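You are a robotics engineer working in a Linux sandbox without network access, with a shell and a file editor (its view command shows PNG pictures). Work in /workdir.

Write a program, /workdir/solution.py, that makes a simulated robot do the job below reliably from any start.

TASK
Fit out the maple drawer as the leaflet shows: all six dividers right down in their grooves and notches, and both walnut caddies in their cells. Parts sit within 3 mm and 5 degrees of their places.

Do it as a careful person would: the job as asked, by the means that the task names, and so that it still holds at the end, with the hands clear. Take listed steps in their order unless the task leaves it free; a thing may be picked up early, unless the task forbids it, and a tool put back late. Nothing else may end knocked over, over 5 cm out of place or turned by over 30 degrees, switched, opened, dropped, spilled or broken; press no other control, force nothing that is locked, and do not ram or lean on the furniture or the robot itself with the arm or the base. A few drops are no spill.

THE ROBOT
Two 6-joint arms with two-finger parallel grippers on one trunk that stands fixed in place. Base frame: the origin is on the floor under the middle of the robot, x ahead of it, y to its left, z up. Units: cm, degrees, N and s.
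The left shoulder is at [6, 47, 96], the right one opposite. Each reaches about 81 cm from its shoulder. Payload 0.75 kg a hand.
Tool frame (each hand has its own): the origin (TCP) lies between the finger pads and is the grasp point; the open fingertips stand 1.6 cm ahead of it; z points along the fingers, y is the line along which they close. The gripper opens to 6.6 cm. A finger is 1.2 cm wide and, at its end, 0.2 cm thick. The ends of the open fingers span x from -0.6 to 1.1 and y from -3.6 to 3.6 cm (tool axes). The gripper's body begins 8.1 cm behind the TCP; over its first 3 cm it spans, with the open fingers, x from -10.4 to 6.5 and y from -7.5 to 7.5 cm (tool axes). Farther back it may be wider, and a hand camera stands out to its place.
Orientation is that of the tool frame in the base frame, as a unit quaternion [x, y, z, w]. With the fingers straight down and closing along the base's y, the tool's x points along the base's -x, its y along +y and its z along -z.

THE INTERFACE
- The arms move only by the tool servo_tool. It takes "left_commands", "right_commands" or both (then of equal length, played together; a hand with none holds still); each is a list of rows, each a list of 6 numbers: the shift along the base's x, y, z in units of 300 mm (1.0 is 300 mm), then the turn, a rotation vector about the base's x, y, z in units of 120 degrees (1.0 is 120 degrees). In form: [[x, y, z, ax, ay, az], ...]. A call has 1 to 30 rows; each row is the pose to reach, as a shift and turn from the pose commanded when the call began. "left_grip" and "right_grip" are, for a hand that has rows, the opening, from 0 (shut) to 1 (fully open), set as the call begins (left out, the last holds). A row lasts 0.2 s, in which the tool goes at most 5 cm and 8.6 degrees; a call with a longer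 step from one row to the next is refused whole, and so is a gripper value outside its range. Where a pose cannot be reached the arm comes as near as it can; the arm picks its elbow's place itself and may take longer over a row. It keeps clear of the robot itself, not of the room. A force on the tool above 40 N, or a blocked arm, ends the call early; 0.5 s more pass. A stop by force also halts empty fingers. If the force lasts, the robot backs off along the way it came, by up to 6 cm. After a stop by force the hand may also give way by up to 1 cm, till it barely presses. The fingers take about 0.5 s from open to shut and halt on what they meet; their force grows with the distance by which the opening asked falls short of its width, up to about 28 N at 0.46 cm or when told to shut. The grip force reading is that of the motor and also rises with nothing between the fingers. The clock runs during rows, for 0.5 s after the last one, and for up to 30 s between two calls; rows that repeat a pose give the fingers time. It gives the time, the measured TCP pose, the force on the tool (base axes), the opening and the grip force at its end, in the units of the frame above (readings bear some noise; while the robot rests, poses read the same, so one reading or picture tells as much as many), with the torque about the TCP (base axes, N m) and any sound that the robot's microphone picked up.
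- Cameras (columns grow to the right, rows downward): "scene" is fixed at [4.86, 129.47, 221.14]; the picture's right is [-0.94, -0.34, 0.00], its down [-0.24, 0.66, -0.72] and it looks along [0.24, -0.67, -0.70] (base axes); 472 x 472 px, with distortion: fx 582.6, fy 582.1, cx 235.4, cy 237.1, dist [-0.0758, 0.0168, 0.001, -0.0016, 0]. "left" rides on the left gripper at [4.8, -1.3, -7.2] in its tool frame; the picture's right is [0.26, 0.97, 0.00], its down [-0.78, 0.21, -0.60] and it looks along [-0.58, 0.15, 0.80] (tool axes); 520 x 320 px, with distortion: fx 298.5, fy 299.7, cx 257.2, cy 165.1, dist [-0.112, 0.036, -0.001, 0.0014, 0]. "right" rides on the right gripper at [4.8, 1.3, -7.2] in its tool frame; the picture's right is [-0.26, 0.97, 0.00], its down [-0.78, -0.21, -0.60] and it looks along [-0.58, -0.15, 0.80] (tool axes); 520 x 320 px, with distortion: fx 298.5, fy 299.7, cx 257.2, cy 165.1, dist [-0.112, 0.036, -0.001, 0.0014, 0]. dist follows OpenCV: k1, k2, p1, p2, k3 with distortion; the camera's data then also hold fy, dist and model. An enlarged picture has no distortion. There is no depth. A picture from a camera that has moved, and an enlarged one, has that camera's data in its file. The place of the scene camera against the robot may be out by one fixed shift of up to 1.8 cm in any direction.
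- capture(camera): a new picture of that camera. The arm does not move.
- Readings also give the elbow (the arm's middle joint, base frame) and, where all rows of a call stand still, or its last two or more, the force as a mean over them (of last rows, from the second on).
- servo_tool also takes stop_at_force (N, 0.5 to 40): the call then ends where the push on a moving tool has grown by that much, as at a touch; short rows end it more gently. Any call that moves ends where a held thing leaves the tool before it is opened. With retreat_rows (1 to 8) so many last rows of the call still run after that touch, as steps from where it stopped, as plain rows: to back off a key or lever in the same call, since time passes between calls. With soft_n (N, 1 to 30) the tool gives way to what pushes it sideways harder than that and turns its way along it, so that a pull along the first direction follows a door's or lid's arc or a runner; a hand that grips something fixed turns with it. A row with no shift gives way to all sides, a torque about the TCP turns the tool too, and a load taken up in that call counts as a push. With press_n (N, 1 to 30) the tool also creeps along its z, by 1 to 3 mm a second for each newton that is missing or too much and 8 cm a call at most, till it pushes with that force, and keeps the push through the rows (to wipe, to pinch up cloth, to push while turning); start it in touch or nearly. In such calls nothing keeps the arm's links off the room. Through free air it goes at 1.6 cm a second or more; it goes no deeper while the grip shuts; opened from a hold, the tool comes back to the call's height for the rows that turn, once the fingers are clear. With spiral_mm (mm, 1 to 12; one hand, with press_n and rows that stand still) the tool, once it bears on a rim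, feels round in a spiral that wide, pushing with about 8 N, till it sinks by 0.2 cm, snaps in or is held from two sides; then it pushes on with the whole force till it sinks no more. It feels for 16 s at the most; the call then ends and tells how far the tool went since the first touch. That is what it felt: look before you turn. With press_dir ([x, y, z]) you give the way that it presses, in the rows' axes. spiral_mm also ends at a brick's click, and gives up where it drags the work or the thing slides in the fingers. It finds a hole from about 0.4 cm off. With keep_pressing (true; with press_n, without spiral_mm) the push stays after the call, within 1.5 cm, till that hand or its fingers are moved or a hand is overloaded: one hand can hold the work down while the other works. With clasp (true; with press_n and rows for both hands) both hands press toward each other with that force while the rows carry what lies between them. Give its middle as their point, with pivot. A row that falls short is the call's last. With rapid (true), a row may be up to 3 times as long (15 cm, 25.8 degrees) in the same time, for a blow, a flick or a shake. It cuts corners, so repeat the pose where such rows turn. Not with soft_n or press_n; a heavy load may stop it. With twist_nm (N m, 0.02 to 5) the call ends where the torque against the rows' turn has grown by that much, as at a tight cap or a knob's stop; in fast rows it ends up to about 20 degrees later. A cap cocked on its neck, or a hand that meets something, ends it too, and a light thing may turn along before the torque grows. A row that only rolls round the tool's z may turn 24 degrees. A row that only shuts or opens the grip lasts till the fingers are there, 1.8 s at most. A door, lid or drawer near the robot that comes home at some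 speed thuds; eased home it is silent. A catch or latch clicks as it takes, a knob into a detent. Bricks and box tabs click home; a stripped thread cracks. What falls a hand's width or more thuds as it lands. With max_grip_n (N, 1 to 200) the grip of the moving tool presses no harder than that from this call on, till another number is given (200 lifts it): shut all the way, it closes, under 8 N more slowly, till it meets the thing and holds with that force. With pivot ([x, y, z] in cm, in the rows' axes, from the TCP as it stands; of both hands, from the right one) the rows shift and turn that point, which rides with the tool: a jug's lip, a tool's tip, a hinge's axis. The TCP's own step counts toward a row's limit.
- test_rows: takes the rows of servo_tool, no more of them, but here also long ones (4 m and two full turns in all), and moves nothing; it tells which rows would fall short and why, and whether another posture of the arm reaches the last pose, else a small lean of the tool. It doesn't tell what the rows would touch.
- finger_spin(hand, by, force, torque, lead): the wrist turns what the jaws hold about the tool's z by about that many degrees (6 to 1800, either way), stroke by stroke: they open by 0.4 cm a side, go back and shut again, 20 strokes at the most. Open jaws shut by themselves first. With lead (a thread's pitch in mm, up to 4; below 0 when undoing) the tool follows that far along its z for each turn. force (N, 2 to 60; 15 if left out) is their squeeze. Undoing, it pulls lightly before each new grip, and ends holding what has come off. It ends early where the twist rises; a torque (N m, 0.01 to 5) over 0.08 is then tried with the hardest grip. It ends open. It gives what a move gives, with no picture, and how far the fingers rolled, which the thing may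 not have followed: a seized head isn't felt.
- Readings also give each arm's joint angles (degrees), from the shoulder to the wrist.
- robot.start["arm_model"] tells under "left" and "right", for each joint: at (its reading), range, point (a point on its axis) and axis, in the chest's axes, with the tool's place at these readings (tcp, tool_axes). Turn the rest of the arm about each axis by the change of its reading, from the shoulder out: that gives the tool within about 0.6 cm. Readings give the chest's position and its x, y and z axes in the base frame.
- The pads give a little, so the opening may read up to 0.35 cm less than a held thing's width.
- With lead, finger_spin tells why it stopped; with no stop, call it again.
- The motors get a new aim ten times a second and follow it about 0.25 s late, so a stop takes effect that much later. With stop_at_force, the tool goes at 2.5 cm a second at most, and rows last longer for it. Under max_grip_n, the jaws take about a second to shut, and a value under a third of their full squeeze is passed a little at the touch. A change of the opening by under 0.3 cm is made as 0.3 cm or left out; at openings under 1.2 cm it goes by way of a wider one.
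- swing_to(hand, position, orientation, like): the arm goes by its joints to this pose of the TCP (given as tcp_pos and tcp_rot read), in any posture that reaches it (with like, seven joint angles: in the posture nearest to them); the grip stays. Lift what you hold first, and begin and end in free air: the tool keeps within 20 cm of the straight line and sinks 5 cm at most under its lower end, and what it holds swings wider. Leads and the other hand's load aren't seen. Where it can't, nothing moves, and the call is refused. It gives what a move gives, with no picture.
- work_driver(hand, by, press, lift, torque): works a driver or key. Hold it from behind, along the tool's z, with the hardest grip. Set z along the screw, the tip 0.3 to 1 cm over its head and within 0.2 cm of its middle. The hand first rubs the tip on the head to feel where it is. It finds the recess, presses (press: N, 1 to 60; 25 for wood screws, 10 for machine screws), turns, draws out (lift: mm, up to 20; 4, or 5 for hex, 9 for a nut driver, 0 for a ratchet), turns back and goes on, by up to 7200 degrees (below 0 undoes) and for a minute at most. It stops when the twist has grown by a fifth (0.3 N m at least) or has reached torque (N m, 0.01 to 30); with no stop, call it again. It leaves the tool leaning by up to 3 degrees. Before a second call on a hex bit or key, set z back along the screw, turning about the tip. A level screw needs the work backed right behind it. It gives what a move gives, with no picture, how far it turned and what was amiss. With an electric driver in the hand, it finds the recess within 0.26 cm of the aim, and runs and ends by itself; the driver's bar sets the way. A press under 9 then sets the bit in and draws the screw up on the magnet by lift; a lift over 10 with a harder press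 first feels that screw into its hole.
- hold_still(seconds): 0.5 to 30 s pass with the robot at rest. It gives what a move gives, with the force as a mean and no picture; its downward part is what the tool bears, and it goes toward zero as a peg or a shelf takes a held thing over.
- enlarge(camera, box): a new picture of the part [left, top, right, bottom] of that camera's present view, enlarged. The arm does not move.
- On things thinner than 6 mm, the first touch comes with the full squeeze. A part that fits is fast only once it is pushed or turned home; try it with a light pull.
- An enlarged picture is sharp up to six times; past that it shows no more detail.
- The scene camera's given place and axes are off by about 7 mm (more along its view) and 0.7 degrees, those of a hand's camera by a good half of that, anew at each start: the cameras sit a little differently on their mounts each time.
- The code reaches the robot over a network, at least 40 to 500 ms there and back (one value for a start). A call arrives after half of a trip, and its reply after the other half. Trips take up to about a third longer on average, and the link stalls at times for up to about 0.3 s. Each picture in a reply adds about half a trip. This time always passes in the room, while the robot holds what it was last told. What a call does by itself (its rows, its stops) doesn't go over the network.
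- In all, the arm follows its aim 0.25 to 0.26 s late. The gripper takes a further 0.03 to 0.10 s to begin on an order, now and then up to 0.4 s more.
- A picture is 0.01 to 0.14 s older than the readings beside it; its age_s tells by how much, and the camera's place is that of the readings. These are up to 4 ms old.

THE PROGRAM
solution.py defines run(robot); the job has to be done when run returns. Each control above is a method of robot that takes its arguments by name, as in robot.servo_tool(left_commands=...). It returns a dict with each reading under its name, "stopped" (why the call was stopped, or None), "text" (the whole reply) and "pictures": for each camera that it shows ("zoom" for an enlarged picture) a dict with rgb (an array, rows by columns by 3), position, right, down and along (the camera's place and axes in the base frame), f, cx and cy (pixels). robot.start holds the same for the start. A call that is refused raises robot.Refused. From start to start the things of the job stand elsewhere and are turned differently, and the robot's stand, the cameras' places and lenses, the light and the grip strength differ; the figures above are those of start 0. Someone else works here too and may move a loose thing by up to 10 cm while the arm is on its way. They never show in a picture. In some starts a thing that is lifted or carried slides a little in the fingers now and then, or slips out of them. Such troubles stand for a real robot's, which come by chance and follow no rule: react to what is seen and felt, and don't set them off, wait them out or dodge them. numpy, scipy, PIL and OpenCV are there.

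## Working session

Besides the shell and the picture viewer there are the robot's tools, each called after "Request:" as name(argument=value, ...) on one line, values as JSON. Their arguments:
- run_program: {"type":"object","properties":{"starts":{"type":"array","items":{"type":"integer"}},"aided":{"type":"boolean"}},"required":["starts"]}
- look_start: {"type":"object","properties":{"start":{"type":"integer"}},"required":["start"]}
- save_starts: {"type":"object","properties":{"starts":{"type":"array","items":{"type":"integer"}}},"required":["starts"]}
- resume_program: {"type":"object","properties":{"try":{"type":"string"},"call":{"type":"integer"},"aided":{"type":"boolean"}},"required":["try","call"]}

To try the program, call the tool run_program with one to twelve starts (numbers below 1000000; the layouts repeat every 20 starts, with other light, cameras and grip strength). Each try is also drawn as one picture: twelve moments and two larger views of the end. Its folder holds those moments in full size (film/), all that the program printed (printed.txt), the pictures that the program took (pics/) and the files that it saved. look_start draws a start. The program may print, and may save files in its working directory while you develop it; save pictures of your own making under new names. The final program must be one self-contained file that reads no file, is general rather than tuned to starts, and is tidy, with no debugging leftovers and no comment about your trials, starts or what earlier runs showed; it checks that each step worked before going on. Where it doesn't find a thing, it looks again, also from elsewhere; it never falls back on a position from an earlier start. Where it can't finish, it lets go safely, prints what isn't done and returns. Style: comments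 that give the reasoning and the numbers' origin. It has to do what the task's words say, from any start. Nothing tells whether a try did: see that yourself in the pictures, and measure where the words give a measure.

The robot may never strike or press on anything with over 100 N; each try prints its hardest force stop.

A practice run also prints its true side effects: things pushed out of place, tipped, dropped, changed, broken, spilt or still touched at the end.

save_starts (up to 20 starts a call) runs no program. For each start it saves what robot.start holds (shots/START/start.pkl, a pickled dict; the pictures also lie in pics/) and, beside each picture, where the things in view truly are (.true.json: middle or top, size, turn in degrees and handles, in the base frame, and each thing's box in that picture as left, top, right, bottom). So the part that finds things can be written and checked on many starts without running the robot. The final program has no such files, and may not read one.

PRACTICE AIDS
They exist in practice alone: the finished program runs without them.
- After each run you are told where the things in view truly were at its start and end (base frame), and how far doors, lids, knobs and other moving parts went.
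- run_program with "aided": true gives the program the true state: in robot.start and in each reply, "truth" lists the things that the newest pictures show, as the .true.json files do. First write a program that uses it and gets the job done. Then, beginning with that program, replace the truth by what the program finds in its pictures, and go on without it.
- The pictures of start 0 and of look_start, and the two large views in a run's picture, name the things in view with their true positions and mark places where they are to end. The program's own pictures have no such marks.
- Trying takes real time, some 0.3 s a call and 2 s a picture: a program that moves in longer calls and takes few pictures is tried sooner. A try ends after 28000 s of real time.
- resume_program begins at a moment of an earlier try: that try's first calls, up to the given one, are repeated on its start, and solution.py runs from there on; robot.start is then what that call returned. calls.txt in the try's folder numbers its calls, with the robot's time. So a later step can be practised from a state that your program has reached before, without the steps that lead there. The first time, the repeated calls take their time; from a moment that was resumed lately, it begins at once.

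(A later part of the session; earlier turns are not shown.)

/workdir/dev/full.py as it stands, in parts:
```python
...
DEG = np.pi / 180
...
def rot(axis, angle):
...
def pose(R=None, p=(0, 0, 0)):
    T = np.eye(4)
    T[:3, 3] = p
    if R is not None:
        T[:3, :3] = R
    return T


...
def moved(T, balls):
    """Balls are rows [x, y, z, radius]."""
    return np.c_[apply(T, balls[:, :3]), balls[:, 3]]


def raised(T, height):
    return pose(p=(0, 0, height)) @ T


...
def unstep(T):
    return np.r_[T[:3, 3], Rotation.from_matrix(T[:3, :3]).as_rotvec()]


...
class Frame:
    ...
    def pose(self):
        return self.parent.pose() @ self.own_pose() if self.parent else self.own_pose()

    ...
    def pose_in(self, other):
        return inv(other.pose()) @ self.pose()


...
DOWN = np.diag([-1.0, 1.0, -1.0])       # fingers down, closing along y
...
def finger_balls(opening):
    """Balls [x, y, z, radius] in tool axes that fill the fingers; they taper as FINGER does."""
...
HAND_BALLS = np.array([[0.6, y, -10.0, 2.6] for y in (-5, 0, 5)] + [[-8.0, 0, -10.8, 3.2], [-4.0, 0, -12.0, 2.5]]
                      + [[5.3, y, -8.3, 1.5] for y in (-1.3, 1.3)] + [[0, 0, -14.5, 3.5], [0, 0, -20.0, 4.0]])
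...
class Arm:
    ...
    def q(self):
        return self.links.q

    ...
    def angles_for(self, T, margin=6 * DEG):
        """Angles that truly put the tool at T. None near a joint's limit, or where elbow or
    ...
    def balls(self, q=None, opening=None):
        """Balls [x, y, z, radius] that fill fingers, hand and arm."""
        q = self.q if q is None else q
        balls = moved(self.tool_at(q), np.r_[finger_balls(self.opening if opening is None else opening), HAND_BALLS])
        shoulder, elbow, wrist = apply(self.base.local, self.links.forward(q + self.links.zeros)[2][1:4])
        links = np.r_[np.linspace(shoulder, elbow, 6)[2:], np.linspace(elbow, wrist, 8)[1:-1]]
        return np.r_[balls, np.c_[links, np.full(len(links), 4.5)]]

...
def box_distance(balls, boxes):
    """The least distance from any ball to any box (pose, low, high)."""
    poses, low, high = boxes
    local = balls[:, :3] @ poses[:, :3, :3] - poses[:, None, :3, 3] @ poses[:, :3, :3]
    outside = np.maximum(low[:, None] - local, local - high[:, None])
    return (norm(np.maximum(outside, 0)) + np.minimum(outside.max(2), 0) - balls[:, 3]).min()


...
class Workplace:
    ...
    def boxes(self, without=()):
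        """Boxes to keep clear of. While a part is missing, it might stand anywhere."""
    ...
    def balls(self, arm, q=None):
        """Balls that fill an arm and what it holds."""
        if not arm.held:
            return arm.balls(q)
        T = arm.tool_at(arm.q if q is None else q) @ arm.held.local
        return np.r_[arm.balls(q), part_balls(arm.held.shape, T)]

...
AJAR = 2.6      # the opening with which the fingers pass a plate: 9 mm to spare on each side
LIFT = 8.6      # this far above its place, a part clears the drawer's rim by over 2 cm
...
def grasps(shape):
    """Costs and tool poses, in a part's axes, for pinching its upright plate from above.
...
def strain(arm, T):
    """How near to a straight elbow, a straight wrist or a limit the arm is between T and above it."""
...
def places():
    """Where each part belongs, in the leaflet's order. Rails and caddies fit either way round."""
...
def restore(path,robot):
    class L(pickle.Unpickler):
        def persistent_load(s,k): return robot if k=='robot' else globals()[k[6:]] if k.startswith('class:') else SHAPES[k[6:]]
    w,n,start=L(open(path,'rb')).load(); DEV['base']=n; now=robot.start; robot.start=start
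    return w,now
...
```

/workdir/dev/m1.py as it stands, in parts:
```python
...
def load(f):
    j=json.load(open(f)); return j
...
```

```bash
cd /workdir; python3 -c "
import cv2
a=cv2.imread('runs/013_start31/v161.jpg')
b=cv2.resize(a[60:640,300:760],None,fx=2.2,fy=2.2,interpolation=cv2.INTER_CUBIC); cv2.imwrite('pics/z.png',b)
"; grep -n 'look' runs/013_start31/printed.txt | sed -n '120,150p' | cut -c1-150; ls runs/013_start31/pics | tail -8; python3 - <<'EOF'
import pickle
L=pickle.load(open('/workdir/runs/013_start31/log.pkl','rb'))
for n,k,r in L['calls'][-3:]:
    for t in r.get('truth') or []: print(n,{a:b for a,b in t.items() if a!='box'})
EOF
```

```text
187:  look 120 call 263 left f640 blur 0 dra:0.85/27 fou:0.62/8 cro:0.69/12 cro:0.75/11 sho:0.75/48 0.3s
188:  look 121 call 264 scene f2698 blur 0 dra:0.69/41 two:0.84/21 fou!:0.26/5 cro!:0.72/6 cro!:0.59/7 sho:0.67/19 0.1s
190:  look 122 call 266 left f638 blur 0 dra:0.86/51 fou:0.61/8 cro:0.71/12 cro:0.82/11 sho:0.73/18 0.2s
191:  look 123 call 267 scene f2670 blur 0 dra:0.61/22 two:0.85/21 fou!:0.09/18 cro!:0.74/7 cro!:0.55/7 sho!:0.47/14 0.1s
193:  look 124 call 272 left f643 blur 0 dra:0.86/60 fou:0.66/9 cro:0.72/32 cro:0.68/34 sho:0.79/18 0.4s
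194:  look 125 call 273 scene f2670 blur 0 dra:0.71/31 two:0.85/21 fou!:0.18/7 cro!:0.81/2 cro!:0.41/7 sho!:0.60/5 0.1s
195:  look 126 call 274 right f273 blur 1 dra:0.80/52 two:0.77/44 fou:0.74/71 cro:0.79/67 cro:0.67/28 sho:0.83/54 0.1s
199:  look 127 call 276 right f273 blur 1 sho:0.82/53 0.0s
200:  look 128 call 278 right f273 blur 1 sho:0.82/72 0.1s
202:  look 129 call 286 left f497 blur 2 dra:0.84/38 two:0.55/31 fou:0.72/54 cro:0.61/37 sho:0.81/81 0.3s
203:  look 130 call 287 scene f2666 blur 0 dra:0.76/8 two:0.62/41 fou!:0.43/14 cro!:0.46/51 cro:0.84/22 sho!:0.35/15 0.1s
204:  look 131 call 289 left f525 blur 1 dra:0.83/29 two:0.63/35 fou:0.58/57 cro:0.64/39 sho:0.81/81 0.3s
205:  look 132 call 290 scene f2668 blur 0 dra:0.87/8 two:0.57/42 fou:0.59/8 cro!:0.41/45 cro:0.83/22 sho!:0.33/11 0.1s
207:  look 133 call 292 left f550 blur 1 dra:0.80/30 two:0.69/38 fou:0.59/53 cro:0.62/42 sho:0.77/83 0.3s
208:  look 134 call 293 scene f2666 blur 0 dra!:0.87/7 two:0.54/42 fou!:0.62/5 cro!:0.42/46 cro:0.84/22 sho!:0.43/11 0.1s
210:  look 135 call 295 left f528 blur 0 dra:0.82/31 two:0.67/36 fou:0.62/54 cro:0.60/41 sho:0.79/83 0.3s
211:  look 136 call 296 scene f2666 blur 0 dra:0.87/8 two:0.56/41 fou!:0.47/10 cro!:0.40/46 cro:0.83/21 sho!:0.22/11 0.1s
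213:  look 137 call 298 left f547 blur 0 dra:0.80/28 two:0.69/37 fou:0.60/54 cro:0.63/43 sho:0.78/83 0.3s
214:  look 138 call 299 scene f2666 blur 0 dra:0.87/8 two:0.58/40 fou!:0.68/5 cro!:0.42/46 cro:0.83/21 sho!:0.33/11 0.1s
216:  look 139 call 301 left f528 blur 0 dra:0.80/31 two:0.64/36 fou:0.60/57 cro:0.57/40 sho:0.83/84 0.3s
217:  look 140 call 302 scene f2694 blur 0 dra!:0.87/7 two:0.63/42 fou!:0.36/11 cro!:0.38/41 cro:0.87/20 sho!:0.27/12 0.1s
219:  look 141 call 304 left f554 blur 0 dra:0.80/30 two:0.65/38 fou:0.62/53 cro:0.61/42 sho:0.81/87 0.3s
220:  look 142 call 305 scene f2668 blur 0 dra:0.87/8 two:0.63/39 fou!:0.24/9 cro!:0.40/41 cro:0.87/22 sho!:0.33/11 0.1s
222:  look 143 call 307 left f534 blur 0 dra:0.84/31 two:0.69/35 fou:0.60/53 cro:0.62/40 sho:0.82/86 0.3s
223:  look 144 call 308 scene f2694 blur 0 dra!:0.87/7 two:0.71/39 fou!:0.29/10 cro!:0.33/42 cro:0.87/20 sho!:0.43/12 0.1s
225:  look 145 call 310 left f554 blur 0 dra:0.83/29 two:0.68/39 fou:0.62/55 cro:0.61/42 sho:0.81/87 0.3s
226:  look 146 call 311 scene f2694 blur 0 dra!:0.87/7 two:0.72/42 fou!:0.12/7 cro!:0.32/40 cro:0.87/20 sho!:0.35/12 0.1s
228:  look 147 call 313 left f537 blur 0 dra:0.81/31 two:0.68/35 fou:0.62/53 cro:0.59/42 sho:0.80/85 0.3s
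229:  look 148 call 314 scene f2694 blur 0 dra!:0.87/7 two:0.71/45 fou!:0.13/7 cro!:0.38/41 cro:0.88/20 sho!:0.27/12 0.1s
231:  look 149 call 316 left f554 blur 0 dra:0.80/30 two:0.67/38 fou:0.59/55 cro:0.59/42 sho:0.80/79 0.3s
232:  look 150 call 317 scene f2666 blur 0 dra!:0.87/7 two:0.70/43 fou!:0.15/7 cro!:0.40/39 cro:0.84/22 sho!:0.33/11 0.1s
386_zoom.json
386_zoom.png
387_zoom.json
387_zoom.png
389_zoom.json
389_zoom.png
390_zoom.json
390_zoom.png
servo_tool {'name': 'four-notch divider', 'centre': [32.4, -6.4, 78.3], 'size': [31.3, 0.6, 5.0], 'yaw': -90.0, 'tilt': 0, 'foot_top_z': [75.8, 80.8]}
servo_tool {'name': 'long two-notch divider', 'centre': [42.5, -6.4, 78.3], 'size': [31.3, 0.6, 5.0], 'yaw': 90.0, 'tilt': 0, 'foot_top_z': [75.8, 80.8]}
servo_tool {'name': 'cross divider', 'centre': [36.4, -1.3, 78.3], 'size': [25.3, 0.6, 5.0], 'yaw': 0.0, 'tilt': 0, 'foot_top_z': [75.8, 80.8]}
servo_tool {'name': 'short divider', 'centre': [28.9, 3.8, 78.3], 'size': [10.1, 0.6, 5.0], 'yaw': 1.0, 'tilt': 0, 'foot_top_z': [75.8, 80.8]}
servo_tool {'name': 'walnut caddy', 'centre': [30.2, 33.9, 78.0], 'size': [9.3, 5.6, 5.6], 'yaw': -71.0, 'tilt': 0, 'foot_top_z': [75.2, 80.8]}
servo_tool {'name': 'cross divider', 'centre': [36.4, -11.5, 78.3], 'size': [25.3, 0.6, 5.0], 'yaw': 0.0, 'tilt': 0, 'foot_top_z': [75.8, 80.8]}
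servo_tool {'name': 'short divider', 'centre': [29.0, -16.3, 84.0], 'size': [10.1, 0.6, 5.0], 'yaw': -1.0, 'tilt': 1, 'foot_top_z': [81.5, 86.6]}
servo_tool {'name': 'walnut caddy', 'centre': [41.9, 33.4, 78.0], 'size': [9.3, 5.6, 5.6], 'yaw': 142.0, 'tilt': 0, 'foot_top_z': [75.2, 80.8]}
servo_tool {'name': 'maple drawer', 'centre': [36.5, -6.5, 78.4], 'size': [33.0, 27.0, 6.4], 'yaw': -90.0, 'tilt': 0, 'foot_top_z': [75.2, 81.6]}
servo_tool {'name': 'drawer kit board', 'centre': [36.5, -6.5, 75.2], 'size': [88.0, 32.0, 2.4], 'yaw': -90.0, 'tilt': 0, 'foot_top_z': [74.0, 76.4]}
servo_tool {'name': 'drawer leaflet', 'centre': [70.1, -22.1, 87.3], 'size': [42.0, 19.3, 26.5], 'yaw': -104.0, 'tilt': 0, 'foot_top_z': [74.0, 100.5]}
enlarge {'name': 'four-notch divider', 'centre': [32.4, -6.4, 78.3], 'size': [31.3, 0.6, 5.0], 'yaw': -90.0, 'tilt': 0, 'foot_top_z': [75.8, 80.8]}
enlarge {'name': 'long two-notch divider', 'centre': [42.5, -6.4, 78.3], 'size': [31.3, 0.6, 5.0], 'yaw': 90.0, 'tilt': 0, 'foot_top_z': [75.8, 80.8]}
enlarge {'name': 'cross divider', 'centre': [36.4, -1.3, 78.3], 'size': [25.3, 0.6, 5.0], 'yaw': 0.0, 'tilt': 0, 'foot_top_z': [75.8, 80.8]}
enlarge {'name': 'short divider', 'centre': [28.9, 3.8, 78.3], 'size': [10.1, 0.6, 5.0], 'yaw': 1.0, 'tilt': 0, 'foot_top_z': [75.8, 80.8]}
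enlarge {'name': 'walnut caddy', 'centre': [30.2, 33.9, 78.0], 'size': [9.3, 5.6, 5.6], 'yaw': -71.0, 'tilt': 0, 'foot_top_z': [75.2, 80.8]}
enlarge {'name': 'cross divider', 'centre': [36.4, -11.5, 78.3], 'size': [25.3, 0.6, 5.0], 'yaw': 0.0, 'tilt': 0, 'foot_top_z': [75.8, 80.8]}
enlarge {'name': 'short divider', 'centre': [29.0, -16.3, 84.0], 'size': [10.1, 0.6, 5.0], 'yaw': -1.0, 'tilt': 1, 'foot_top_z': [81.5, 86.6]}
enlarge {'name': 'walnut caddy', 'centre': [41.9, 33.4, 78.0], 'size': [9.3, 5.6, 5.6], 'yaw': 142.0, 'tilt': 0, 'foot_top_z': [75.2, 80.8]}
enlarge {'name': 'maple drawer', 'centre': [36.5, -6.5, 78.4], 'size': [33.0, 27.0, 6.4], 'yaw': -90.0, 'tilt': 0, 'foot_top_z': [75.2, 81.6]}
enlarge {'name': 'drawer kit board', 'centre': [36.5, -6.5, 75.2], 'size': [88.0, 32.0, 2.4], 'yaw': -90.0, 'tilt': 0, 'foot_top_z': [74.0, 76.4]}
enlarge {'name': 'drawer leaflet', 'centre': [70.1, -22.1, 87.3], 'size': [42.0, 19.3, 26.5], 'yaw': -104.0, 'tilt': 0, 'foot_top_z': [74.0, 100.5]}
enlarge {'name': 'four-notch divider', 'centre': [32.4, -6.4, 78.3], 'size': [31.3, 0.6, 5.0], 'yaw': -90.0, 'tilt': 0, 'foot_top_z': [75.8, 80.8]}
enlarge {'name': 'long two-notch divider', 'centre': [42.5, -6.4, 78.3], 'size': [31.3, 0.6, 5.0], 'yaw': 90.0, 'tilt': 0, 'foot_top_z': [75.8, 80.8]}
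enlarge {'name': 'cross divider', 'centre': [36.4, -1.3, 78.3], 'size': [25.3, 0.6, 5.0], 'yaw': 0.0, 'tilt': 0, 'foot_top_z': [75.8, 80.8]}
enlarge {'name': 'short divider', 'centre': [28.9, 3.8, 78.3], 'size': [10.1, 0.6, 5.0], 'yaw': 1.0, 'tilt': 0, 'foot_top_z': [75.8, 80.8]}
enlarge {'name': 'walnut caddy', 'centre': [30.2, 33.9, 78.0], 'size': [9.3, 5.6, 5.6], 'yaw': -71.0, 'tilt': 0, 'foot_top_z': [75.2, 80.8]}
enlarge {'name': 'cross divider', 'centre': [36.4, -11.5, 78.3], 'size': [25.3, 0.6, 5.0], 'yaw': 0.0, 'tilt': 0, 'foot_top_z': [75.8, 80.8]}
enlarge {'name': 'short divider', 'centre': [29.0, -16.3, 84.0], 'size': [10.1, 0.6, 5.0], 'yaw': -1.0, 'tilt': 1, 'foot_top_z': [81.5, 86.6]}
enlarge {'name': 'walnut caddy', 'centre': [41.9, 33.4, 78.0], 'size': [9.3, 5.6, 5.6], 'yaw': 142.0, 'tilt': 0, 'foot_top_z': [75.2, 80.8]}
enlarge {'name': 'maple drawer', 'centre': [36.5, -6.5, 78.4], 'size': [33.0, 27.0, 6.4], 'yaw': -90.0, 'tilt': 0, 'foot_top_z': [75.2, 81.6]}
enlarge {'name': 'drawer kit board', 'centre': [36.5, -6.5, 75.2], 'size': [88.0, 32.0, 2.4], 'yaw': -90.0, 'tilt': 0, 'foot_top_z': [74.0, 76.4]}
enlarge {'name': 'drawer leaflet', 'centre': [70.1, -22.1, 87.3], 'size': [42.0, 19.3, 26.5], 'yaw': -104.0, 'tilt': 0, 'foot_top_z': [74.0, 100.5]}
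```

View /workdir/pics/z.png

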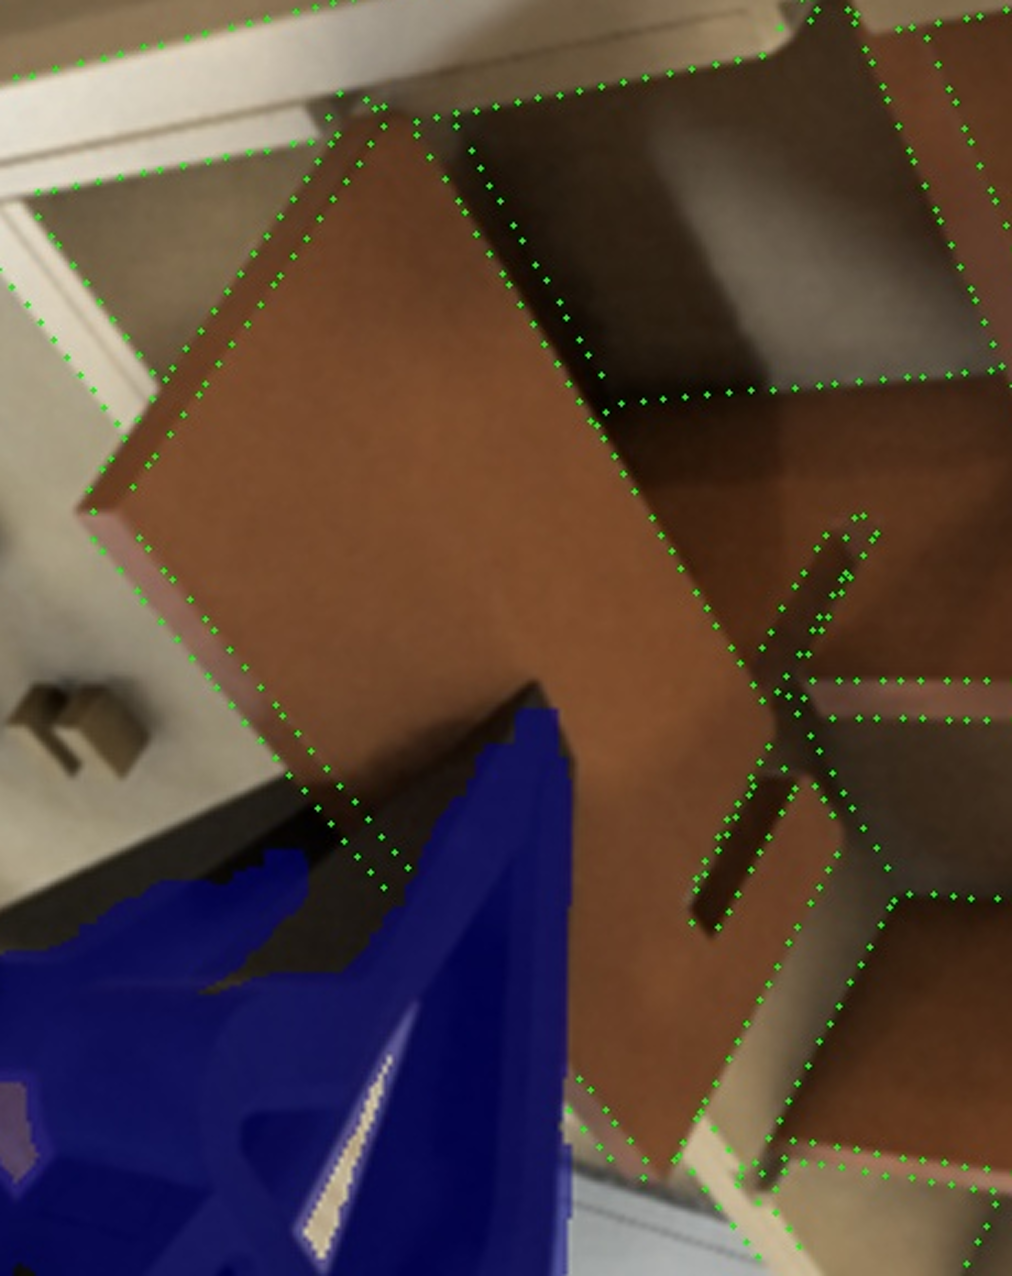

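View /workdir/runs/013_start26/pics/006_zoom.png

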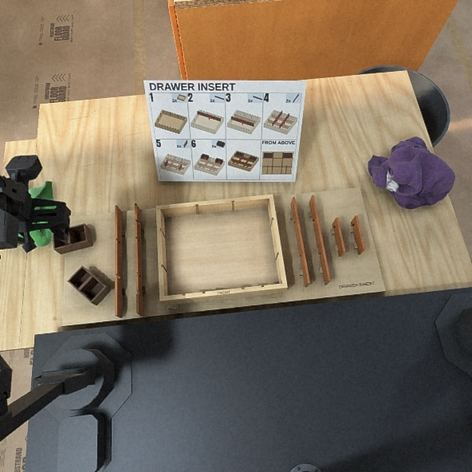

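```bash
cd /workdir/dev; cat > t25.py <<'EOF'
from full import *
import sys
class R: 
    start=None; calls=[]
def load(path):
    r=R(); w,_=restore(path,r); return w
if __name__=='__main__':
  for run in ('013_start20','013_start32'):
    w=load(f'../runs/{run}/state_0.pkl'); K=w.drawer.pose(); part=w.parts[0]
    print(run,unstep(K))
    for arm in w.arms:
        print(arm.name,'zeros',arm.links.zeros/DEG,'lim',(arm.links.limits/DEG).round().tolist(),arm.links.lengths,arm.links.crank/DEG)
        for along in (6,7.5,9,10.5,12,13):
            row=[]
            for lean in (30,35,40,45,50,55,60):
                best=None
                for s in (1,-1):
                  for flip in (0,np.pi):
                    G=pose(rot(Y,-s*lean*DEG)@rot(Z,flip)@DOWN,(s*along,0,4))@pose(p=(-0.4,0,0))
                    T=K@places()[0][0]@G
                    qs=[arm.angles_for(raised(T,h),-20*DEG) for h in (0,LIFT)]
                    if all(q is not None for q in qs):
                        b=(min(min(q[2],q[2]+arm.links.zeros[2])-arm.links.crank for q in qs)/DEG,min(min(q[4],q[4]+arm.links.zeros[4]) for q in qs)/DEG)
                        if best is None or b>best: best=b
                row.append('%3.0f/%3.0f'%best if best else '   -   ')
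            print('  ',along,*row)
EOF
python3 t25.py
```

```text
013_start20 [51.84 -1.53 75.17 -0.   -0.   -0.  ]
left zeros [-0.02 -0.04 -0.36  1.28 -1.2   3.67] lim [[-175.0, 175.0], [-104.0, 70.0], [2.0, 178.0], [-175.0, 175.0], [-105.0, 126.0], [-175.0, 175.0]] [30.58 30.   19.97] 11.228225092202406
   6    -       -       -       -       -       -       -   
   7.5    -       -       -       -       -       -       -   
   9    -       -       -       -       -       -       -   
   10.5    -       -       -       -       -       -       -   
   12    -       -       -       -       -       -       -   
   13    -       -       -       -       -       -       -   
right zeros [-0.86  0.69  0.18  1.91 -0.58 -1.42] lim [[-175.0, 175.0], [-104.0, 70.0], [2.0, 178.0], [-175.0, 175.0], [-105.0, 126.0], [-175.0, 175.0]] [30.59 30.01 19.97] 11.216877953546826
   6    -       -       -       -       -       -       -   
   7.5    -       -       -       -       -       -       -   
   9    -       -       -       -       -       -       -   
   10.5    -       -       -       -       -       -       -   
   12    -       -       -       -       -       -       -   
   13    -       -       -       -       -       -       -   
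013_start32 [51.85 -1.51 75.11 -0.   -0.    0.  ]
left zeros [ 0.52  0.46 -0.21 -2.41 -0.18 -0.56] lim [[-175.0, 175.0], [-104.0, 70.0], [2.0, 178.0], [-175.0, 175.0], [-105.0, 126.0], [-175.0, 175.0]] [30.58 30.   19.97] 11.23183240641409
   6    -       -       -       -       -       -       -   
   7.5    -       -       -       -       -       -       -   
   9    -       -       -       -       -       -       -   
   10.5    -       -       -       -       -       -       -   
   12    -       -       -       -       -       -       -   
   13    -       -       -       -       -       -       -   
right zeros [ 0.98  0.22 -0.52 -2.13 -1.57 -4.55] lim [[-175.0, 175.0], [-104.0, 70.0], [2.0, 178.0], [-175.0, 175.0], [-105.0, 126.0], [-175.0, 175.0]] [30.59 30.   19.97] 11.227245361671121
   6    -       -       -       -       -       -       -   
   7.5    -       -       -       -       -       -       -   
   9    -       -       -       -       -       -       -   
   10.5    -       -       -       -       -       -       -   
   12    -       -       -       -       -       -       -   
   13    -       -       -       -       -       -       -   
```

```bash
cd /workdir/dev; sed -i 's/rot(Y,-s\*lean\*DEG)/rot(Y,s*lean*DEG)/' t25.py; python3 t25.py | grep -v zeros
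```

```text
013_start20 [51.84 -1.53 75.17 -0.   -0.   -0.  ]
   6    -       -      9/ 64  20/ 60  26/ 58  30/ 57  32/ 57
   7.5    -      7/ 66  20/ 62  27/ 59  31/ 58  34/ 57  36/ 58
   9    -     19/ 64  26/ 60  32/ 58  36/ 57  38/ 57  39/ 58
   10.5  17/ 66  26/ 62  31/ 59  36/ 58  39/ 57  41/ 58  42/ 59
   12  25/ 64  31/ 61  35/ 59  39/ 58  42/ 57  44/ 58  45/ 59
   13  28/ 63  34/ 60  38/ 59  41/ 58  44/ 58  46/ 58  47/ 60
   6  12/ 66  23/ 62  29/ 59  34/ 57  38/ 56  40/ 56  42/ 57
   7.5  21/ 64  29/ 61  34/ 58  38/ 57  41/ 56  44/ 57  45/ 58
   9  28/ 63  33/ 60  38/ 58  41/ 57  44/ 57  46/ 57  47/ 59
   10.5  32/ 62  37/ 59  41/ 57  44/ 57  47/ 57  49/ 58  49/ 60
   12  36/ 61  41/ 59  44/ 57  47/ 57  49/ 57  51/ 59  52/ 60
   13  39/ 60  43/ 58  46/ 57  49/ 57  51/ 58  52/ 59  53/ 61
013_start32 [51.85 -1.51 75.11 -0.   -0.    0.  ]
   6    -       -     17/ 62  25/ 59  30/ 57  33/ 57  35/ 57
   7.5    -     16/ 64  24/ 60  30/ 58  35/ 57  37/ 57  39/ 57
   9  14/ 67  24/ 62  30/ 59  35/ 58  38/ 57  41/ 57  42/ 58
   10.5  22/ 64  29/ 61  34/ 59  39/ 57  42/ 57  44/ 57  45/ 59
   12  28/ 63  34/ 60  38/ 58  42/ 57  45/ 57  47/ 58  47/ 59
   13  31/ 62  36/ 60  40/ 58  44/ 57  47/ 57  48/ 58  49/ 60
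   6    -     18/ 65  25/ 61  31/ 59  35/ 58  38/ 57  40/ 58
   7.5  16/ 67  25/ 63  31/ 60  35/ 59  39/ 58  41/ 58  43/ 59
   9  23/ 65  30/ 62  35/ 60  39/ 59  42/ 59  44/ 58  45/ 59
   10.5  29/ 64  34/ 61  38/ 60  42/ 59  44/ 59  47/ 59  48/ 60
   12  33/ 63  38/ 61  41/ 59  44/ 59  47/ 58  49/ 59  50/ 61
   13  36/ 62  40/ 60  43/ 59  46/ 59  48/ 59  50/ 60  51/ 62
```

```bash
cd /workdir/dev; cat > t26.py <<'EOF'
from t25 import *
for run in ('013_start20','013_start32'):
    w=load(f'../runs/{run}/state_0.pkl'); K=w.drawer.pose(); part=w.parts[0]; start=part.pose_in(w.drawer); boxes=w.boxes(without=[part])
    print(run)
    for arm in w.arms:
      for cost,G in grasps(part.shape):
        for goal in places()[0]:
            a,b=strain(arm,K@start@G),strain(arm,K@goal@G)
            if a+b<np.inf:
                room=[min(box_distance(arm.balls(arm.angles_for(raised(T, h)), AJAR), boxes) for h in (0, LIFT)) for T in (K@start@G,K@goal@G)]
                print(arm.name,G[:3,3],round(np.arctan2(G[0,2],-G[2,2])/DEG),G[1,1].round(),'%.1f %.1f %.1f'%(cost,a,b),np.round(room,2))
print(len(grasps(part.shape)))
print([(G[0,3].round(2),round(np.arctan2(G[0,2],-G[2,2])/DEG),G[1,1].round()) for c,G in grasps(part.shape) if G[0,3]<-7])
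EOF
python3 t26.py
```

```text
013_start20
013_start32
left [-8.69  0.    4.26] 40 1.0 7.1 3.4 1.0 [1.35 0.62]
left [-9.31  0.    3.74] 40 -1.0 7.1 3.2 0.9 [ 1.39 -0.71]
542
[(np.float64(-8.69), 40, np.float64(1.0)), (np.float64(-9.31), 40, np.float64(-1.0)), (np.float64(-8.67), 35, np.float64(1.0)), (np.float64(-9.33), 35, np.float64(-1.0)), (np.float64(-8.65), 30, np.float64(1.0)), (np.float64(-9.35), 30, np.float64(-1.0)), (np.float64(-8.64), 25, np.float64(1.0)), (np.float64(-9.36), 25, np.float64(-1.0)), (np.float64(-8.62), 20, np.float64(1.0)), (np.float64(-9.38), 20, np.float64(-1.0)), (np.float64(-8.61), 15, np.float64(1.0)), (np.float64(-9.39), 15, np.float64(-1.0)), (np.float64(-8.61), 10, np.float64(1.0)), (np.float64(-9.39), 10, np.float64(-1.0)), (np.float64(-8.6), 5, np.float64(1.0)), (np.float64(-9.4), 5, np.float64(-1.0)), (np.float64(-8.6), 0, np.float64(1.0)), (np.float64(-9.4), 0, np.float64(-1.0)), (np.float64(-8.6), -5, np.float64(1.0)), (np.float64(-9.4), -5, np.float64(-1.0)), (np.float64(-8.61), -10, np.float64(1.0)), (np.float64(-9.39), -10, np.float64(-1.0)), (np.float64(-8.61), -15, np.float64(1.0)), (np.float64(-9.39), -15, np.float64(-1.0)), (np.float64(-8.62), -20, np.float64(1.0)), (np.float64(-9.38), -20, np.float64(-1.0)), (np.float64(-8.64), -25, np.float64(1.0)), (np.float64(-9.36), -25, np.float64(-1.0)), (np.float64(-8.65), -30, np.float64(1.0)), (np.float64(-9.35), -30, np.float64(-1.0)), (np.float64(-9.33), -35, np.float64(-1.0)), (np.float64(-9.31), -40, np.float64(-1.0)), (np.float64(-7.94), 40, np.float64(1.0)), (np.float64(-8.56), 40, np.float64(-1.0)), (np.float64(-7.92), 35, np.float64(1.0)), (np.float64(-8.58), 35, np.float64(-1.0)), (np.float64(-7.9), 30, np.float64(1.0)), (np.float64(-8.6), 30, np.float64(-1.0)), (np.float64(-7.89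), 25, np.float64(1.0)), (np.float64(-8.61), 25, np.float64(-1.0)), (np.float64(-7.87), 20, np.float64(1.0)), (np.float64(-8.63), 20, np.float64(-1.0)), (np.float64(-7.86), 15, np.float64(1.0)), (np.float64(-8.64), 15, np.float64(-1.0)), (np.float64(-7.86), 10, np.float64(1.0)), (np.float64(-8.64), 10, np.float64(-1.0)), (np.float64(-7.85), 5, np.float64(1.0)), (np.float64(-8.65), 5, np.float64(-1.0)), (np.float64(-7.85), 0, np.float64(1.0)), (np.float64(-8.65), 0, np.float64(-1.0)), (np.float64(-7.85), -5, np.float64(1.0)), (np.float64(-8.65), -5, np.float64(-1.0)), (np.float64(-7.86), -10, np.float64(1.0)), (np.float64(-8.64), -10, np.float64(-1.0)), (np.float64(-7.86), -15, np.float64(1.0)), (np.float64(-8.64), -15, np.float64(-1.0)), (np.float64(-7.87), -20, np.float64(1.0)), (np.float64(-8.63), -20, np.float64(-1.0)), (np.float64(-7.89), -25, np.float64(1.0)), (np.float64(-8.61), -25, np.float64(-1.0)), (np.float64(-7.9), -30, np.float64(1.0)), (np.float64(-8.6), -30, np.float64(-1.0)), (np.float64(-8.58), -35, np.float64(-1.0)), (np.float64(-8.56), -40, np.float64(-1.0)), (np.float64(-7.19), 40, np.float64(1.0)), (np.float64(-7.81), 40, np.float64(-1.0)), (np.float64(-7.17), 35, np.float64(1.0)), (np.float64(-7.83), 35, np.float64(-1.0)), (np.float64(-7.15), 30, np.float64(1.0)), (np.float64(-7.85), 30, np.float64(-1.0)), (np.float64(-7.14), 25, np.float64(1.0)), (np.float64(-7.86), 25, np.float64(-1.0)), (np.float64(-7.12), 20, np.float64(1.0)), (np.float64(-7.88), 20, np.float64(-1.0)), (np.float64(-7.11), 15, np.float64(1.0)), (np.float64(-7.89), 15, np.float64(-1.0)), (np.float64(-7.11), 10, np.float64(1.0)), (np.float64(-7.89), 10, np.float64(-1.0)), (np.float64(-7.1), 5, np.float64(1.0)), (np.float64(-7.9), 5, np.float64(-1.0)), (np.float64(-7.1), 0, np.float64(1.0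)), (np.float64(-7.9), 0, np.float64(-1.0)), (np.float64(-7.1), -5, np.float64(1.0)), (np.float64(-7.9), -5, np.float64(-1.0)), (np.float64(-7.11), -10, np.float64(1.0)), (np.float64(-7.89), -10, np.float64(-1.0)), (np.float64(-7.11), -15, np.float64(1.0)), (np.float64(-7.89), -15, np.float64(-1.0)), (np.float64(-7.12), -20, np.float64(1.0)), (np.float64(-7.88), -20, np.float64(-1.0)), (np.float64(-7.14), -25, np.float64(1.0)), (np.float64(-7.86), -25, np.float64(-1.0)), (np.float64(-7.15), -30, np.float64(1.0)), (np.float64(-7.85), -30, np.float64(-1.0)), (np.float64(-7.83), -35, np.float64(-1.0)), (np.float64(-7.81), -40, np.float64(-1.0)), (np.float64(-7.14), 15, np.float64(-1.0)), (np.float64(-7.14), 10, np.float64(-1.0)), (np.float64(-7.15), 5, np.float64(-1.0)), (np.float64(-7.15), 0, np.float64(-1.0)), (np.float64(-7.15), -5, np.float64(-1.0)), (np.float64(-7.14), -10, np.float64(-1.0)), (np.float64(-7.14), -15, np.float64(-1.0)), (np.float64(-7.13), -20, np.float64(-1.0)), (np.float64(-7.11), -25, np.float64(-1.0)), (np.float64(-7.1), -30, np.float64(-1.0)), (np.float64(-7.08), -35, np.float64(-1.0)), (np.float64(-7.06), -40, np.float64(-1.0))]
```

```bash
cd /workdir/dev; cat > t26.py <<'EOF'
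from t25 import *
for run in ('013_start20','013_start32'):
    w=load(f'../runs/{run}/state_0.pkl'); K=w.drawer.pose(); part=w.parts[0]; start=part.pose_in(w.drawer); boxes=w.boxes(without=[part])
    print(run)
    arm=w.arms[0]
    for along,lean in ((9,40),(10.5,35),(10.5,40),(7.5,45),(9,45),(7.5,50)):
        G=pose(rot(Y,-lean*DEG)@DOWN,(-along,0,4))@pose(p=(-0.4,0,0))
        for T in (K@start@G,K@places()[0][1]@G):
            print(along,lean,[None if q is None else (q/DEG).round() for h in (0,LIFT) for q in [arm.angles_for(raised(T,h),-20*DEG)]],strain(arm,T), round(box_distance(moved(T,np.r_[finger_balls(AJAR), HAND_BALLS]),boxes),2))
EOF
python3 t26.py
```

```text
013_start20
9 40 [array([  40.,   24.,  128., -101.,   26.,  129.]), array([ 40.,  10., 126., -67.,  28.,  92.])] 2.8579305677939 1.38
9 40 [array([ 28.,  65.,  40.,  39.,  62., -82.]), array([ 28.,  59.,  36.,  36.,  70., -75.])] inf 0.62
10.5 35 [array([ 40.,  22., 128., -86.,  23., 116.]), array([ 41.,   8., 126., -53.,  30.,  79.])] 2.8020931646443863 1.49
10.5 35 [array([ 28.,  64.,  40.,  34.,  64., -79.]), array([ 28.,  59.,  35.,  31.,  73., -72.])] inf 1.14
10.5 40 [array([  42.,   23.,  130., -102.,   27.,  132.]), array([ 42.,   8., 128., -68.,  29.,  95.])] 2.6600472839265645 1.49
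10.5 40 [array([ 26.,  63.,  45.,  40.,  61., -85.]), array([ 27.,  56.,  41.,  37.,  69., -78.])] 0.8133742533920332 0.73
7.5 45 [array([  40.,   26.,  127., -112.,   30.,  140.]), array([ 40.,  12., 126., -82.,  29., 106.])] 2.7996693602390934 1.64
7.5 45 [array([ 28.,  67.,  39.,  45.,  61., -85.]), array([ 28.,  60.,  36.,  42.,  68., -78.])] inf -0.81
9 45 [array([  42.,   25.,  130., -112.,   31.,  142.]), array([ 42.,  10., 129., -83.,  30., 109.])] 2.626218581273779 1.43
9 45 [array([ 27.,  64.,  44.,  47.,  60., -89.]), array([ 27.,  57.,  41.,  43.,  67., -81.])] inf 0.43
7.5 50 [array([  42.,   28.,  129., -120.,   36.,  149.]), array([ 42.,  12., 129., -96.,  32., 121.])] 2.723041107890124 1.63
7.5 50 [array([ 27.,  66.,  43.,  53.,  59., -92.]), array([ 27.,  59.,  41.,  49.,  65., -84.])] inf -0.99
013_start32
9 40 [array([  40.,   23.,  129., -100.,   25.,  137.]), array([ 39.,   8., 127., -65.,  27.,  99.])] 3.395259500074035 1.35
9 40 [array([ 26.,  63.,  44.,  44.,  60., -80.]), array([ 26.,  57.,  40.,  41.,  67., -73.])] 1.0374053113182358 0.62
10.5 35 [array([ 40.,  21., 129., -85.,  22., 123.]), array([ 40.,   7., 127., -50.,  28.,  85.])] 3.39915818893697 1.47
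10.5 35 [array([ 26.,  62.,  44.,  39.,  61., -77.]), array([ 26.,  56.,  39.,  36.,  70., -70.])] 1.0425903581437517 1.14
10.5 40 [array([  41.,   22.,  132., -100.,   26.,  140.]), array([ 41.,   7., 130., -66.,  27., 101.])] 3.159392782974341 1.47
10.5 40 [array([ 25.,  61.,  48.,  45.,  59., -83.]), array([ 25.,  54.,  45.,  42.,  67., -75.])] 0.4383419296396791 0.73
7.5 45 [array([  39.,   26.,  129., -110.,   29.,  147.]), array([ 39.,  10., 128., -80.,  27., 113.])] 3.262393906723755 1.62
7.5 45 [array([ 27.,  65.,  43.,  51.,  58., -83.]), array([ 27.,  58.,  41.,  47.,  65., -75.])] inf -0.81
9 45 [array([  41.,   24.,  131., -110.,   31.,  149.]), array([ 41.,   9., 130., -80.,  28., 115.])] 3.0588795948844387 1.41
9 45 [array([ 25.,  63.,  47.,  52.,  58., -86.]), array([ 25.,  55.,  45.,  48.,  64., -78.])] 0.5194226361959298 0.43
7.5 50 [array([  41.,   27.,  130., -118.,   36.,  156.]), array([ 41.,  11., 130., -94.,  31., 128.])] 3.0981238671312186 1.63
7.5 50 [array([ 26.,  65.,  46.,  58.,  57., -90.]), array([ 26.,  57.,  45.,  54.,  62., -82.])] inf -0.99
```

```bash
cd /workdir; python3 - <<'EOF'
import pickle,numpy as np
L=pickle.load(open('/workdir/runs/013_start32/log.pkl','rb'))
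C=L['calls']
for i,(n,k,r) in enumerate(C):
    if r.get('stopped') and 'left the tool' in r['stopped']:
        for j in range(i-3,i+2):
            n,k,r=C[j]; side='left' if 'left_commands' in k else 'right'
            print(j,n,side,len(k.get(side+'_commands',[])),r.get('time_s'),r.get(side+'_tcp_pos'),r.get(side+'_opening'),r.get(side+'_gripper_force'),r.get('stopped'))
        print(C[i][2]['text'][:900]); print()
EOF
grep -h 'lean' runs/013_start{37,27}/printed.txt | grep -- '-5.5' | awk '{print}' | sed 's/.*lean/lean/' | cut -c1-28 | uniq | head -50 | column -c 200; grep -hv '^  look\|^@' runs/013_start{37,27}/printed.txt | cut -c1-150
```

```text
449 servo_tool right 11 779.5 [47.82, 2.94, 85.41] 2.58 0.2 None
450 servo_tool right 3 780.9 [47.87, 3.07, 85.48] 0.69 33.2 None
451 servo_tool right 10 783.5 [47.87, 2.97, 87.69] 0.69 33.0 None
452 servo_tool right 12 785.0 [47.96, 2.98, 91.07] 0.0 25.8 stopped in row 5 (right hand): the held thing left the tool; the commanded pose is now the measured one
453 swing_to right 0 785.8 [47.97, 2.93, 91.07] 0.0 25.2 None
time_s: 785.0
left_tcp_pos: [30.47, 48.33, 108.81]
left_tcp_rot: [-0.025, 0.999, -0.021, 0.002]
left_force: [1.7, -0.8, 0.5]
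left_wrist_torque: [-0.01, 0.01, 0.0]
left_opening: 6.58
left_gripper_force: 0.0
left_joint angles: [-5.1, -21.4, 0.0, 106.3, 2.4, 95.1, -2.0]
left_elbow: [0.6, 46.5, 126.1]
right_tcp_pos: [47.96, 2.98, 91.07]
right_tcp_rot: [-0.574, 0.763, 0.218, 0.202]
right_force: [-0.6, 0.6, -2.1]
right_wrist_torque: [0.02, -0.04, 0.02]
right_opening: 0.0
right_gripper_force: 25.8
right_joint angles: [43.5, 48.7, 0.0, 48.6, 25.9, 57.9, -39.4]
right_elbow: [25.2, -28.8, 111.31]
right joints allow a turn about the tool's z of: [210.0, -130.0]
chest position: [0.01, -0.0, 96.02]
chest axes: [[1.0, 0.0, 0.0], [0.0, 1.0, 0.0], [0.0, 0.0, 1.0]]
stopped in row 5 (right hand): the held thing left the tool; the commanded pose is now the measured one

819 servo_tool left 3 1337.1 [47.3, 45.61, 79.72] 0.69 32.3 None
820 servo_tool left 9 1339.5 [47.3, 45.68, 81.67] 0.69 32.8 None
821 servo_tool left 12 1342.5 [47.09, 45.33, 88.07] 0.69 32.6 None
822 servo_tool left 15 1345.3 [61.15, 26.03, 90.72] 0.0 25.4 stopped in row 8 (left hand): the held thing left the tool; the commanded pose is now the measured one
823 swing_to right 0 1346.1 [61.39, -12.58, 87.93] 6.58 0.1 None
time_s: 1345.3
left_tcp_pos: [61.15, 26.03, 90.72]
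left_tcp_rot: [-0.139, 0.933, -0.001, 0.331]
left_force: [-0.8, 1.5, -0.5]
left_wrist_torque: [-0.02, -0.04, -0.01]
left_opening: 0.0
left_gripper_force: 25.4
left_joint angles: [28.0, 32.1, 0.0, 81.4, -35.6, 39.5, 67.5]
left_elbow: [24.51, 37.08, 118.31]
right_tcp_pos: [61.39, -12.58, 87.93]
right_tcp_rot: [0.051, 0.963, 0.022, 0.265]
right_force: [3.1, 2.3, -0.5]
right_wrist_torque: [-0.04, 0.04, -0.03]
right_opening: 6.58
right_gripper_force: 0.1
right_joint angles: [37.0, 50.9, 0.0, 49.0, -20.9, 55.9, 51.1]
right_elbow: [27.62, -30.71, 110.3]
left joints allow a turn about the tool's z of: [240.0, -100.0]
chest position: [0.01, -0.0, 96.02]
chest axes: [[1.0, 0.0, 0.0], [0.0, 1.0, 0.0], [0.0, 0.0, 1.0]]
heard: thud
stopped in row 8 (left hand): the held thing left the tool; the commanded pose is now the measured one

kit True [40.18 12.36 75.13  0.    0.    0.  ]
   colour 234.18808913917678 [53.48 52.11 74.8   1.22 -6.86 -6.45]
   edges True [52.97 52.1  75.17  0.01 -0.27 -5.5 ]
   colour 223.17449525714736 [36.86 57.61 74.29  4.72 -1.11 55.56]
   edges True [36.92 57.1  75.2  -0.08  0.34 56.13]
checkpoint 0 at call 57
two-notch divider cost 0.0 left [0.4 0.  4. ] [6.1 0.  0.6] 57
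   opening 0.53 [ 0.3  -0.22  0.23 -0.04 -0.07  0.02]
   left at [ 0.35  0.01 -0.42 -0.12  0.05 -0.06]
checkpoint 1 at call 110
four-notch divider cost 0.0 left [0.4 0.  4. ] [-4.1  0.   0.6] 110
   opening 0.49 [ 0.21 -0.51  1.9   0.02 -0.16 -0.17]
   left at [-0.21 -0.23  0.01  0.34  0.4   0.21]
checkpoint 2 at call 153
cross divider cost 8.7 right [-1.89  0.    4.17] [-8.2  0.   0.6] 153
   opening 0.51 [ 1.27  0.58  1.35  0.2  -0.18 -0.11]
   stand 0.7 [-0.6   0.1  12.33  0.12  0.09  0.16]
   stand -0.15 [-0.39  1.64  5.82  0.07 -0.   -0.11]
   left at [-0.04  1.65 -0.03  0.09  0.06 -0.45]
cross divider cost 0.8 left [0.4  0.   3.97] [0.  5.1 0.6] 180
   opening 0.53 [-1.07  1.07  0.01  0.24  0.16 -0.13]
   left at [ 0.42 -0.45  0.12 -0.08  0.22  0.12]
checkpoint 3 at call 223
cross divider cost 5.7 right [-6.42  0.    4.23] [ 0.  -5.1  0.6] 223
   opening 0.51 [ 0.77  0.46 -0.13 -0.17 -0.1   0.23]
   left at [ 0.35  0.17 -0.01 -0.04  0.15 -0.04]
checkpoint 4 at call 265
short divider cost 11.4 right [1.1 0.  4.2] [-8.2  0.   0.6] 265
   opening 0.51 [-0.31  0.32 -1.54 -0.05  0.25 -0.  ]
   stand 0.7 [-0.12 -2.12  6.05 -0.59 -0.6   0.11]
   stand -0.15 [-0.85  0.94  0.55  0.11 -0.21 -0.09]
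   left at [-1.37  0.85  0.85 -0.4  -0.49 -0.23]
short divider cost 0.1 left [0.4  0.   3.97] [-7.6 10.2  0.6] 299
   opening 0.48 [-0.32  0.06  0.99 -0.04  0.13  0.29]
   left at [ 0.69 -1.08  0.07 -1.34  0.5   0.67]
checkpoint 5 at call 338
short divider cost 2.0 right [-0.35  0.    4.03] [ -7.6 -10.2   0.6] 338
   opening 0.51 [ 0.26 -0.37  0.59 -0.11 -0.13  0.17]
   left at [-0.29 -0.1   0.24 -0.16  0.45  0.21]
checkpoint 6 at call 374
caddy cost 1.6 left [0.36 0.   4.43] [  9.35 -10.35   0.6 ] 374
   opening 0.7 [-0.15  1.12 -1.24 -0.01 -0.06 -0.2 ]
   centre [-0.78  1.43  0.  ]
   centre [ 2.46 -2.75  0.  ]
   centre [-1.76 -1.43  0.  ]
   centre [0.91 1.27 0.  ]
   left at [ 1.05  0.54 -0.11  0.51 -0.63  0.41]
checkpoint 7 at call 444
caddy cost 0.0 left [0.4 0.  4.6] [ 9.35 10.35  0.6 ] 444
   opening 0.7 [ 1.03  0.42  2.21  0.22 -0.11  0.24]
   centre [ 0.54 -0.62  0.  ]
   left at [-1.47 -0.1  -0.59  0.62  0.35  0.48]
[[-0.03  0.05 -0.12  0.14  0.21  0.01]
 [ 0.06 -0.1   0.1  -0.09  0.28 -0.05]]
[[ 0.05  0.04 -0.13 -0.14  0.21  0.13]
 [-0.05 -0.01  0.12  0.12  0.16  0.13]]
kit True [41.93  7.5  75.14  0.   -0.   -0.01]
   colour 264.60652001789737 [ 49.43  48.47  75.06   1.16   0.38 -74.36]
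   edges True [ 49.22  48.62  75.18   0.29   0.02 -74.09]
   colour 194.16650532097353 [ 33.92  52.81  74.64  -9.82   7.13 -14.49]
   edges True [ 34.55  52.57  75.18 -14.03  -1.93 -14.04]
checkpoint 0 at call 53
two-notch divider cost 0.0 left [-0.35  0.    4.  ] [6.1 0.  0.6] 53
   opening 0.49 [ 0.73  0.03  1.03  0.06 -0.11 -0.1 ]
   left at [ 0.52  0.69 -0.19 -0.11 -0.54 -0.1 ]
checkpoint 1 at call 99
four-notch divider cost 0.0 left [0.4 0.  4. ] [-4.1  0.   0.6] 99
   opening 0.49 [ 1.22 -0.07  1.05 -0.19 -0.08  0.02]
   left at [ 0.2   0.71 -0.2   0.02 -0.33  0.04]
checkpoint 2 at call 151
cross divider cost 7.5 right [-1.11  0.    4.1 ] [-8.2  0.   0.6] 151
   opening 0.51 [-1.08  0.88  0.6   0.06  0.14  0.17]
   stand 0.7 [-0.91 -0.79  6.38  0.08 -0.02  0.21]
   stand -0.15 [ 1.05  1.58  0.71  0.51 -0.27  0.01]
   left at [ 0.91  1.2   0.28  0.12 -0.34 -0.04]
cross divider cost 0.6 left [-0.4   0.    3.97] [0.  5.1 0.6] 180
   opening 0.52 [ 1.37  0.07 -0.38 -0.03  0.01  0.06]
   left at [-0.3   0.17  0.08  0.69 -0.32 -0.28]
checkpoint 3 at call 261
cross divider cost 1.5 right [-0.37  0.    4.14] [ 0.  -5.1  0.6] 261
   opening 0.51 [ 1.73  0.12  0.21 -0.01 -0.07  0.01]
   left at [0.6  0.31 0.23 0.01 0.11 0.1 ]
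checkpoint 4 at call 304
short divider cost 9.2 right [1.13 0.   4.14] [-8.2  0.   0.6] 304
   opening 0.51 [ 1.59  1.2   1.27  0.06 -0.23  0.32]
   stand 0.7 [-0.51 -3.27  6.21 -0.99  0.27 -0.61]
   stand -0.15 [-0.03  0.23 -0.31 -0.6   0.61 -0.05]
   left at [-0.06 -0.07 -0.35 -0.84  0.26 -0.19]
short divider cost 0.1 left [0.4 0.  4. ] [-7.6 10.2  0.6] 332
   opening 0.49 [ 0.58 -0.73  1.22  0.05 -0.14 -0.11]
   left at [ 0.02 -1.59 -0.07 -0.98  0.77  0.36]
checkpoint 5 at call 371
short divider cost 1.5 right [0.4 0.  4. ] [ -7.6 -10.2   0.6] 371
   opening 0.49 [ 0.72  0.05  0.53  0.16 -0.19  0.06]
   left at [-0.01  0.37  0.04  0.09  0.18 -0.1 ]
checkpoint 6 at call 416
caddy cost 4.6 left [-0.31  0.    4.86] [  9.35 -10.35   0.6 ] 416
   opening 0.7 [ 0.15  0.3  -0.77 -0.23 -0.13 -0.08]
   centre [-1.61  1.98  0.  ]
   centre [0.93 0.66 0.  ]
   centre [-0.06 -1.27  0.  ]
   centre [-0.35  0.92  0.  ]
   left at [ 0.7  -1.7  -0.3   0.28  0.47 -0.67]
checkpoint 7 at call 478
caddy cost 1.3 left [0.39 0.   4.53] [ 9.35 10.35  0.6 ] 478
   opening 0.7 [ 0.82  0.88  0.82  0.37 -0.36  0.05]
   centre [0.4  0.34 0.  ]
   left at [-0.92  1.76 -0.46 -0.15  0.97 -0.33]
[[ 0.03 -0.09  0.02  0.06  0.19 -0.04]
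 [ 0.02 -0.08  0.08  0.03  0.08  0.07]]
[[-0.04 -0.12  0.09 -0.02  0.24  0.01]
 [ 0.    0.04  0.08 -0.05  0.15 -0.01]]bash: column: command not found
```

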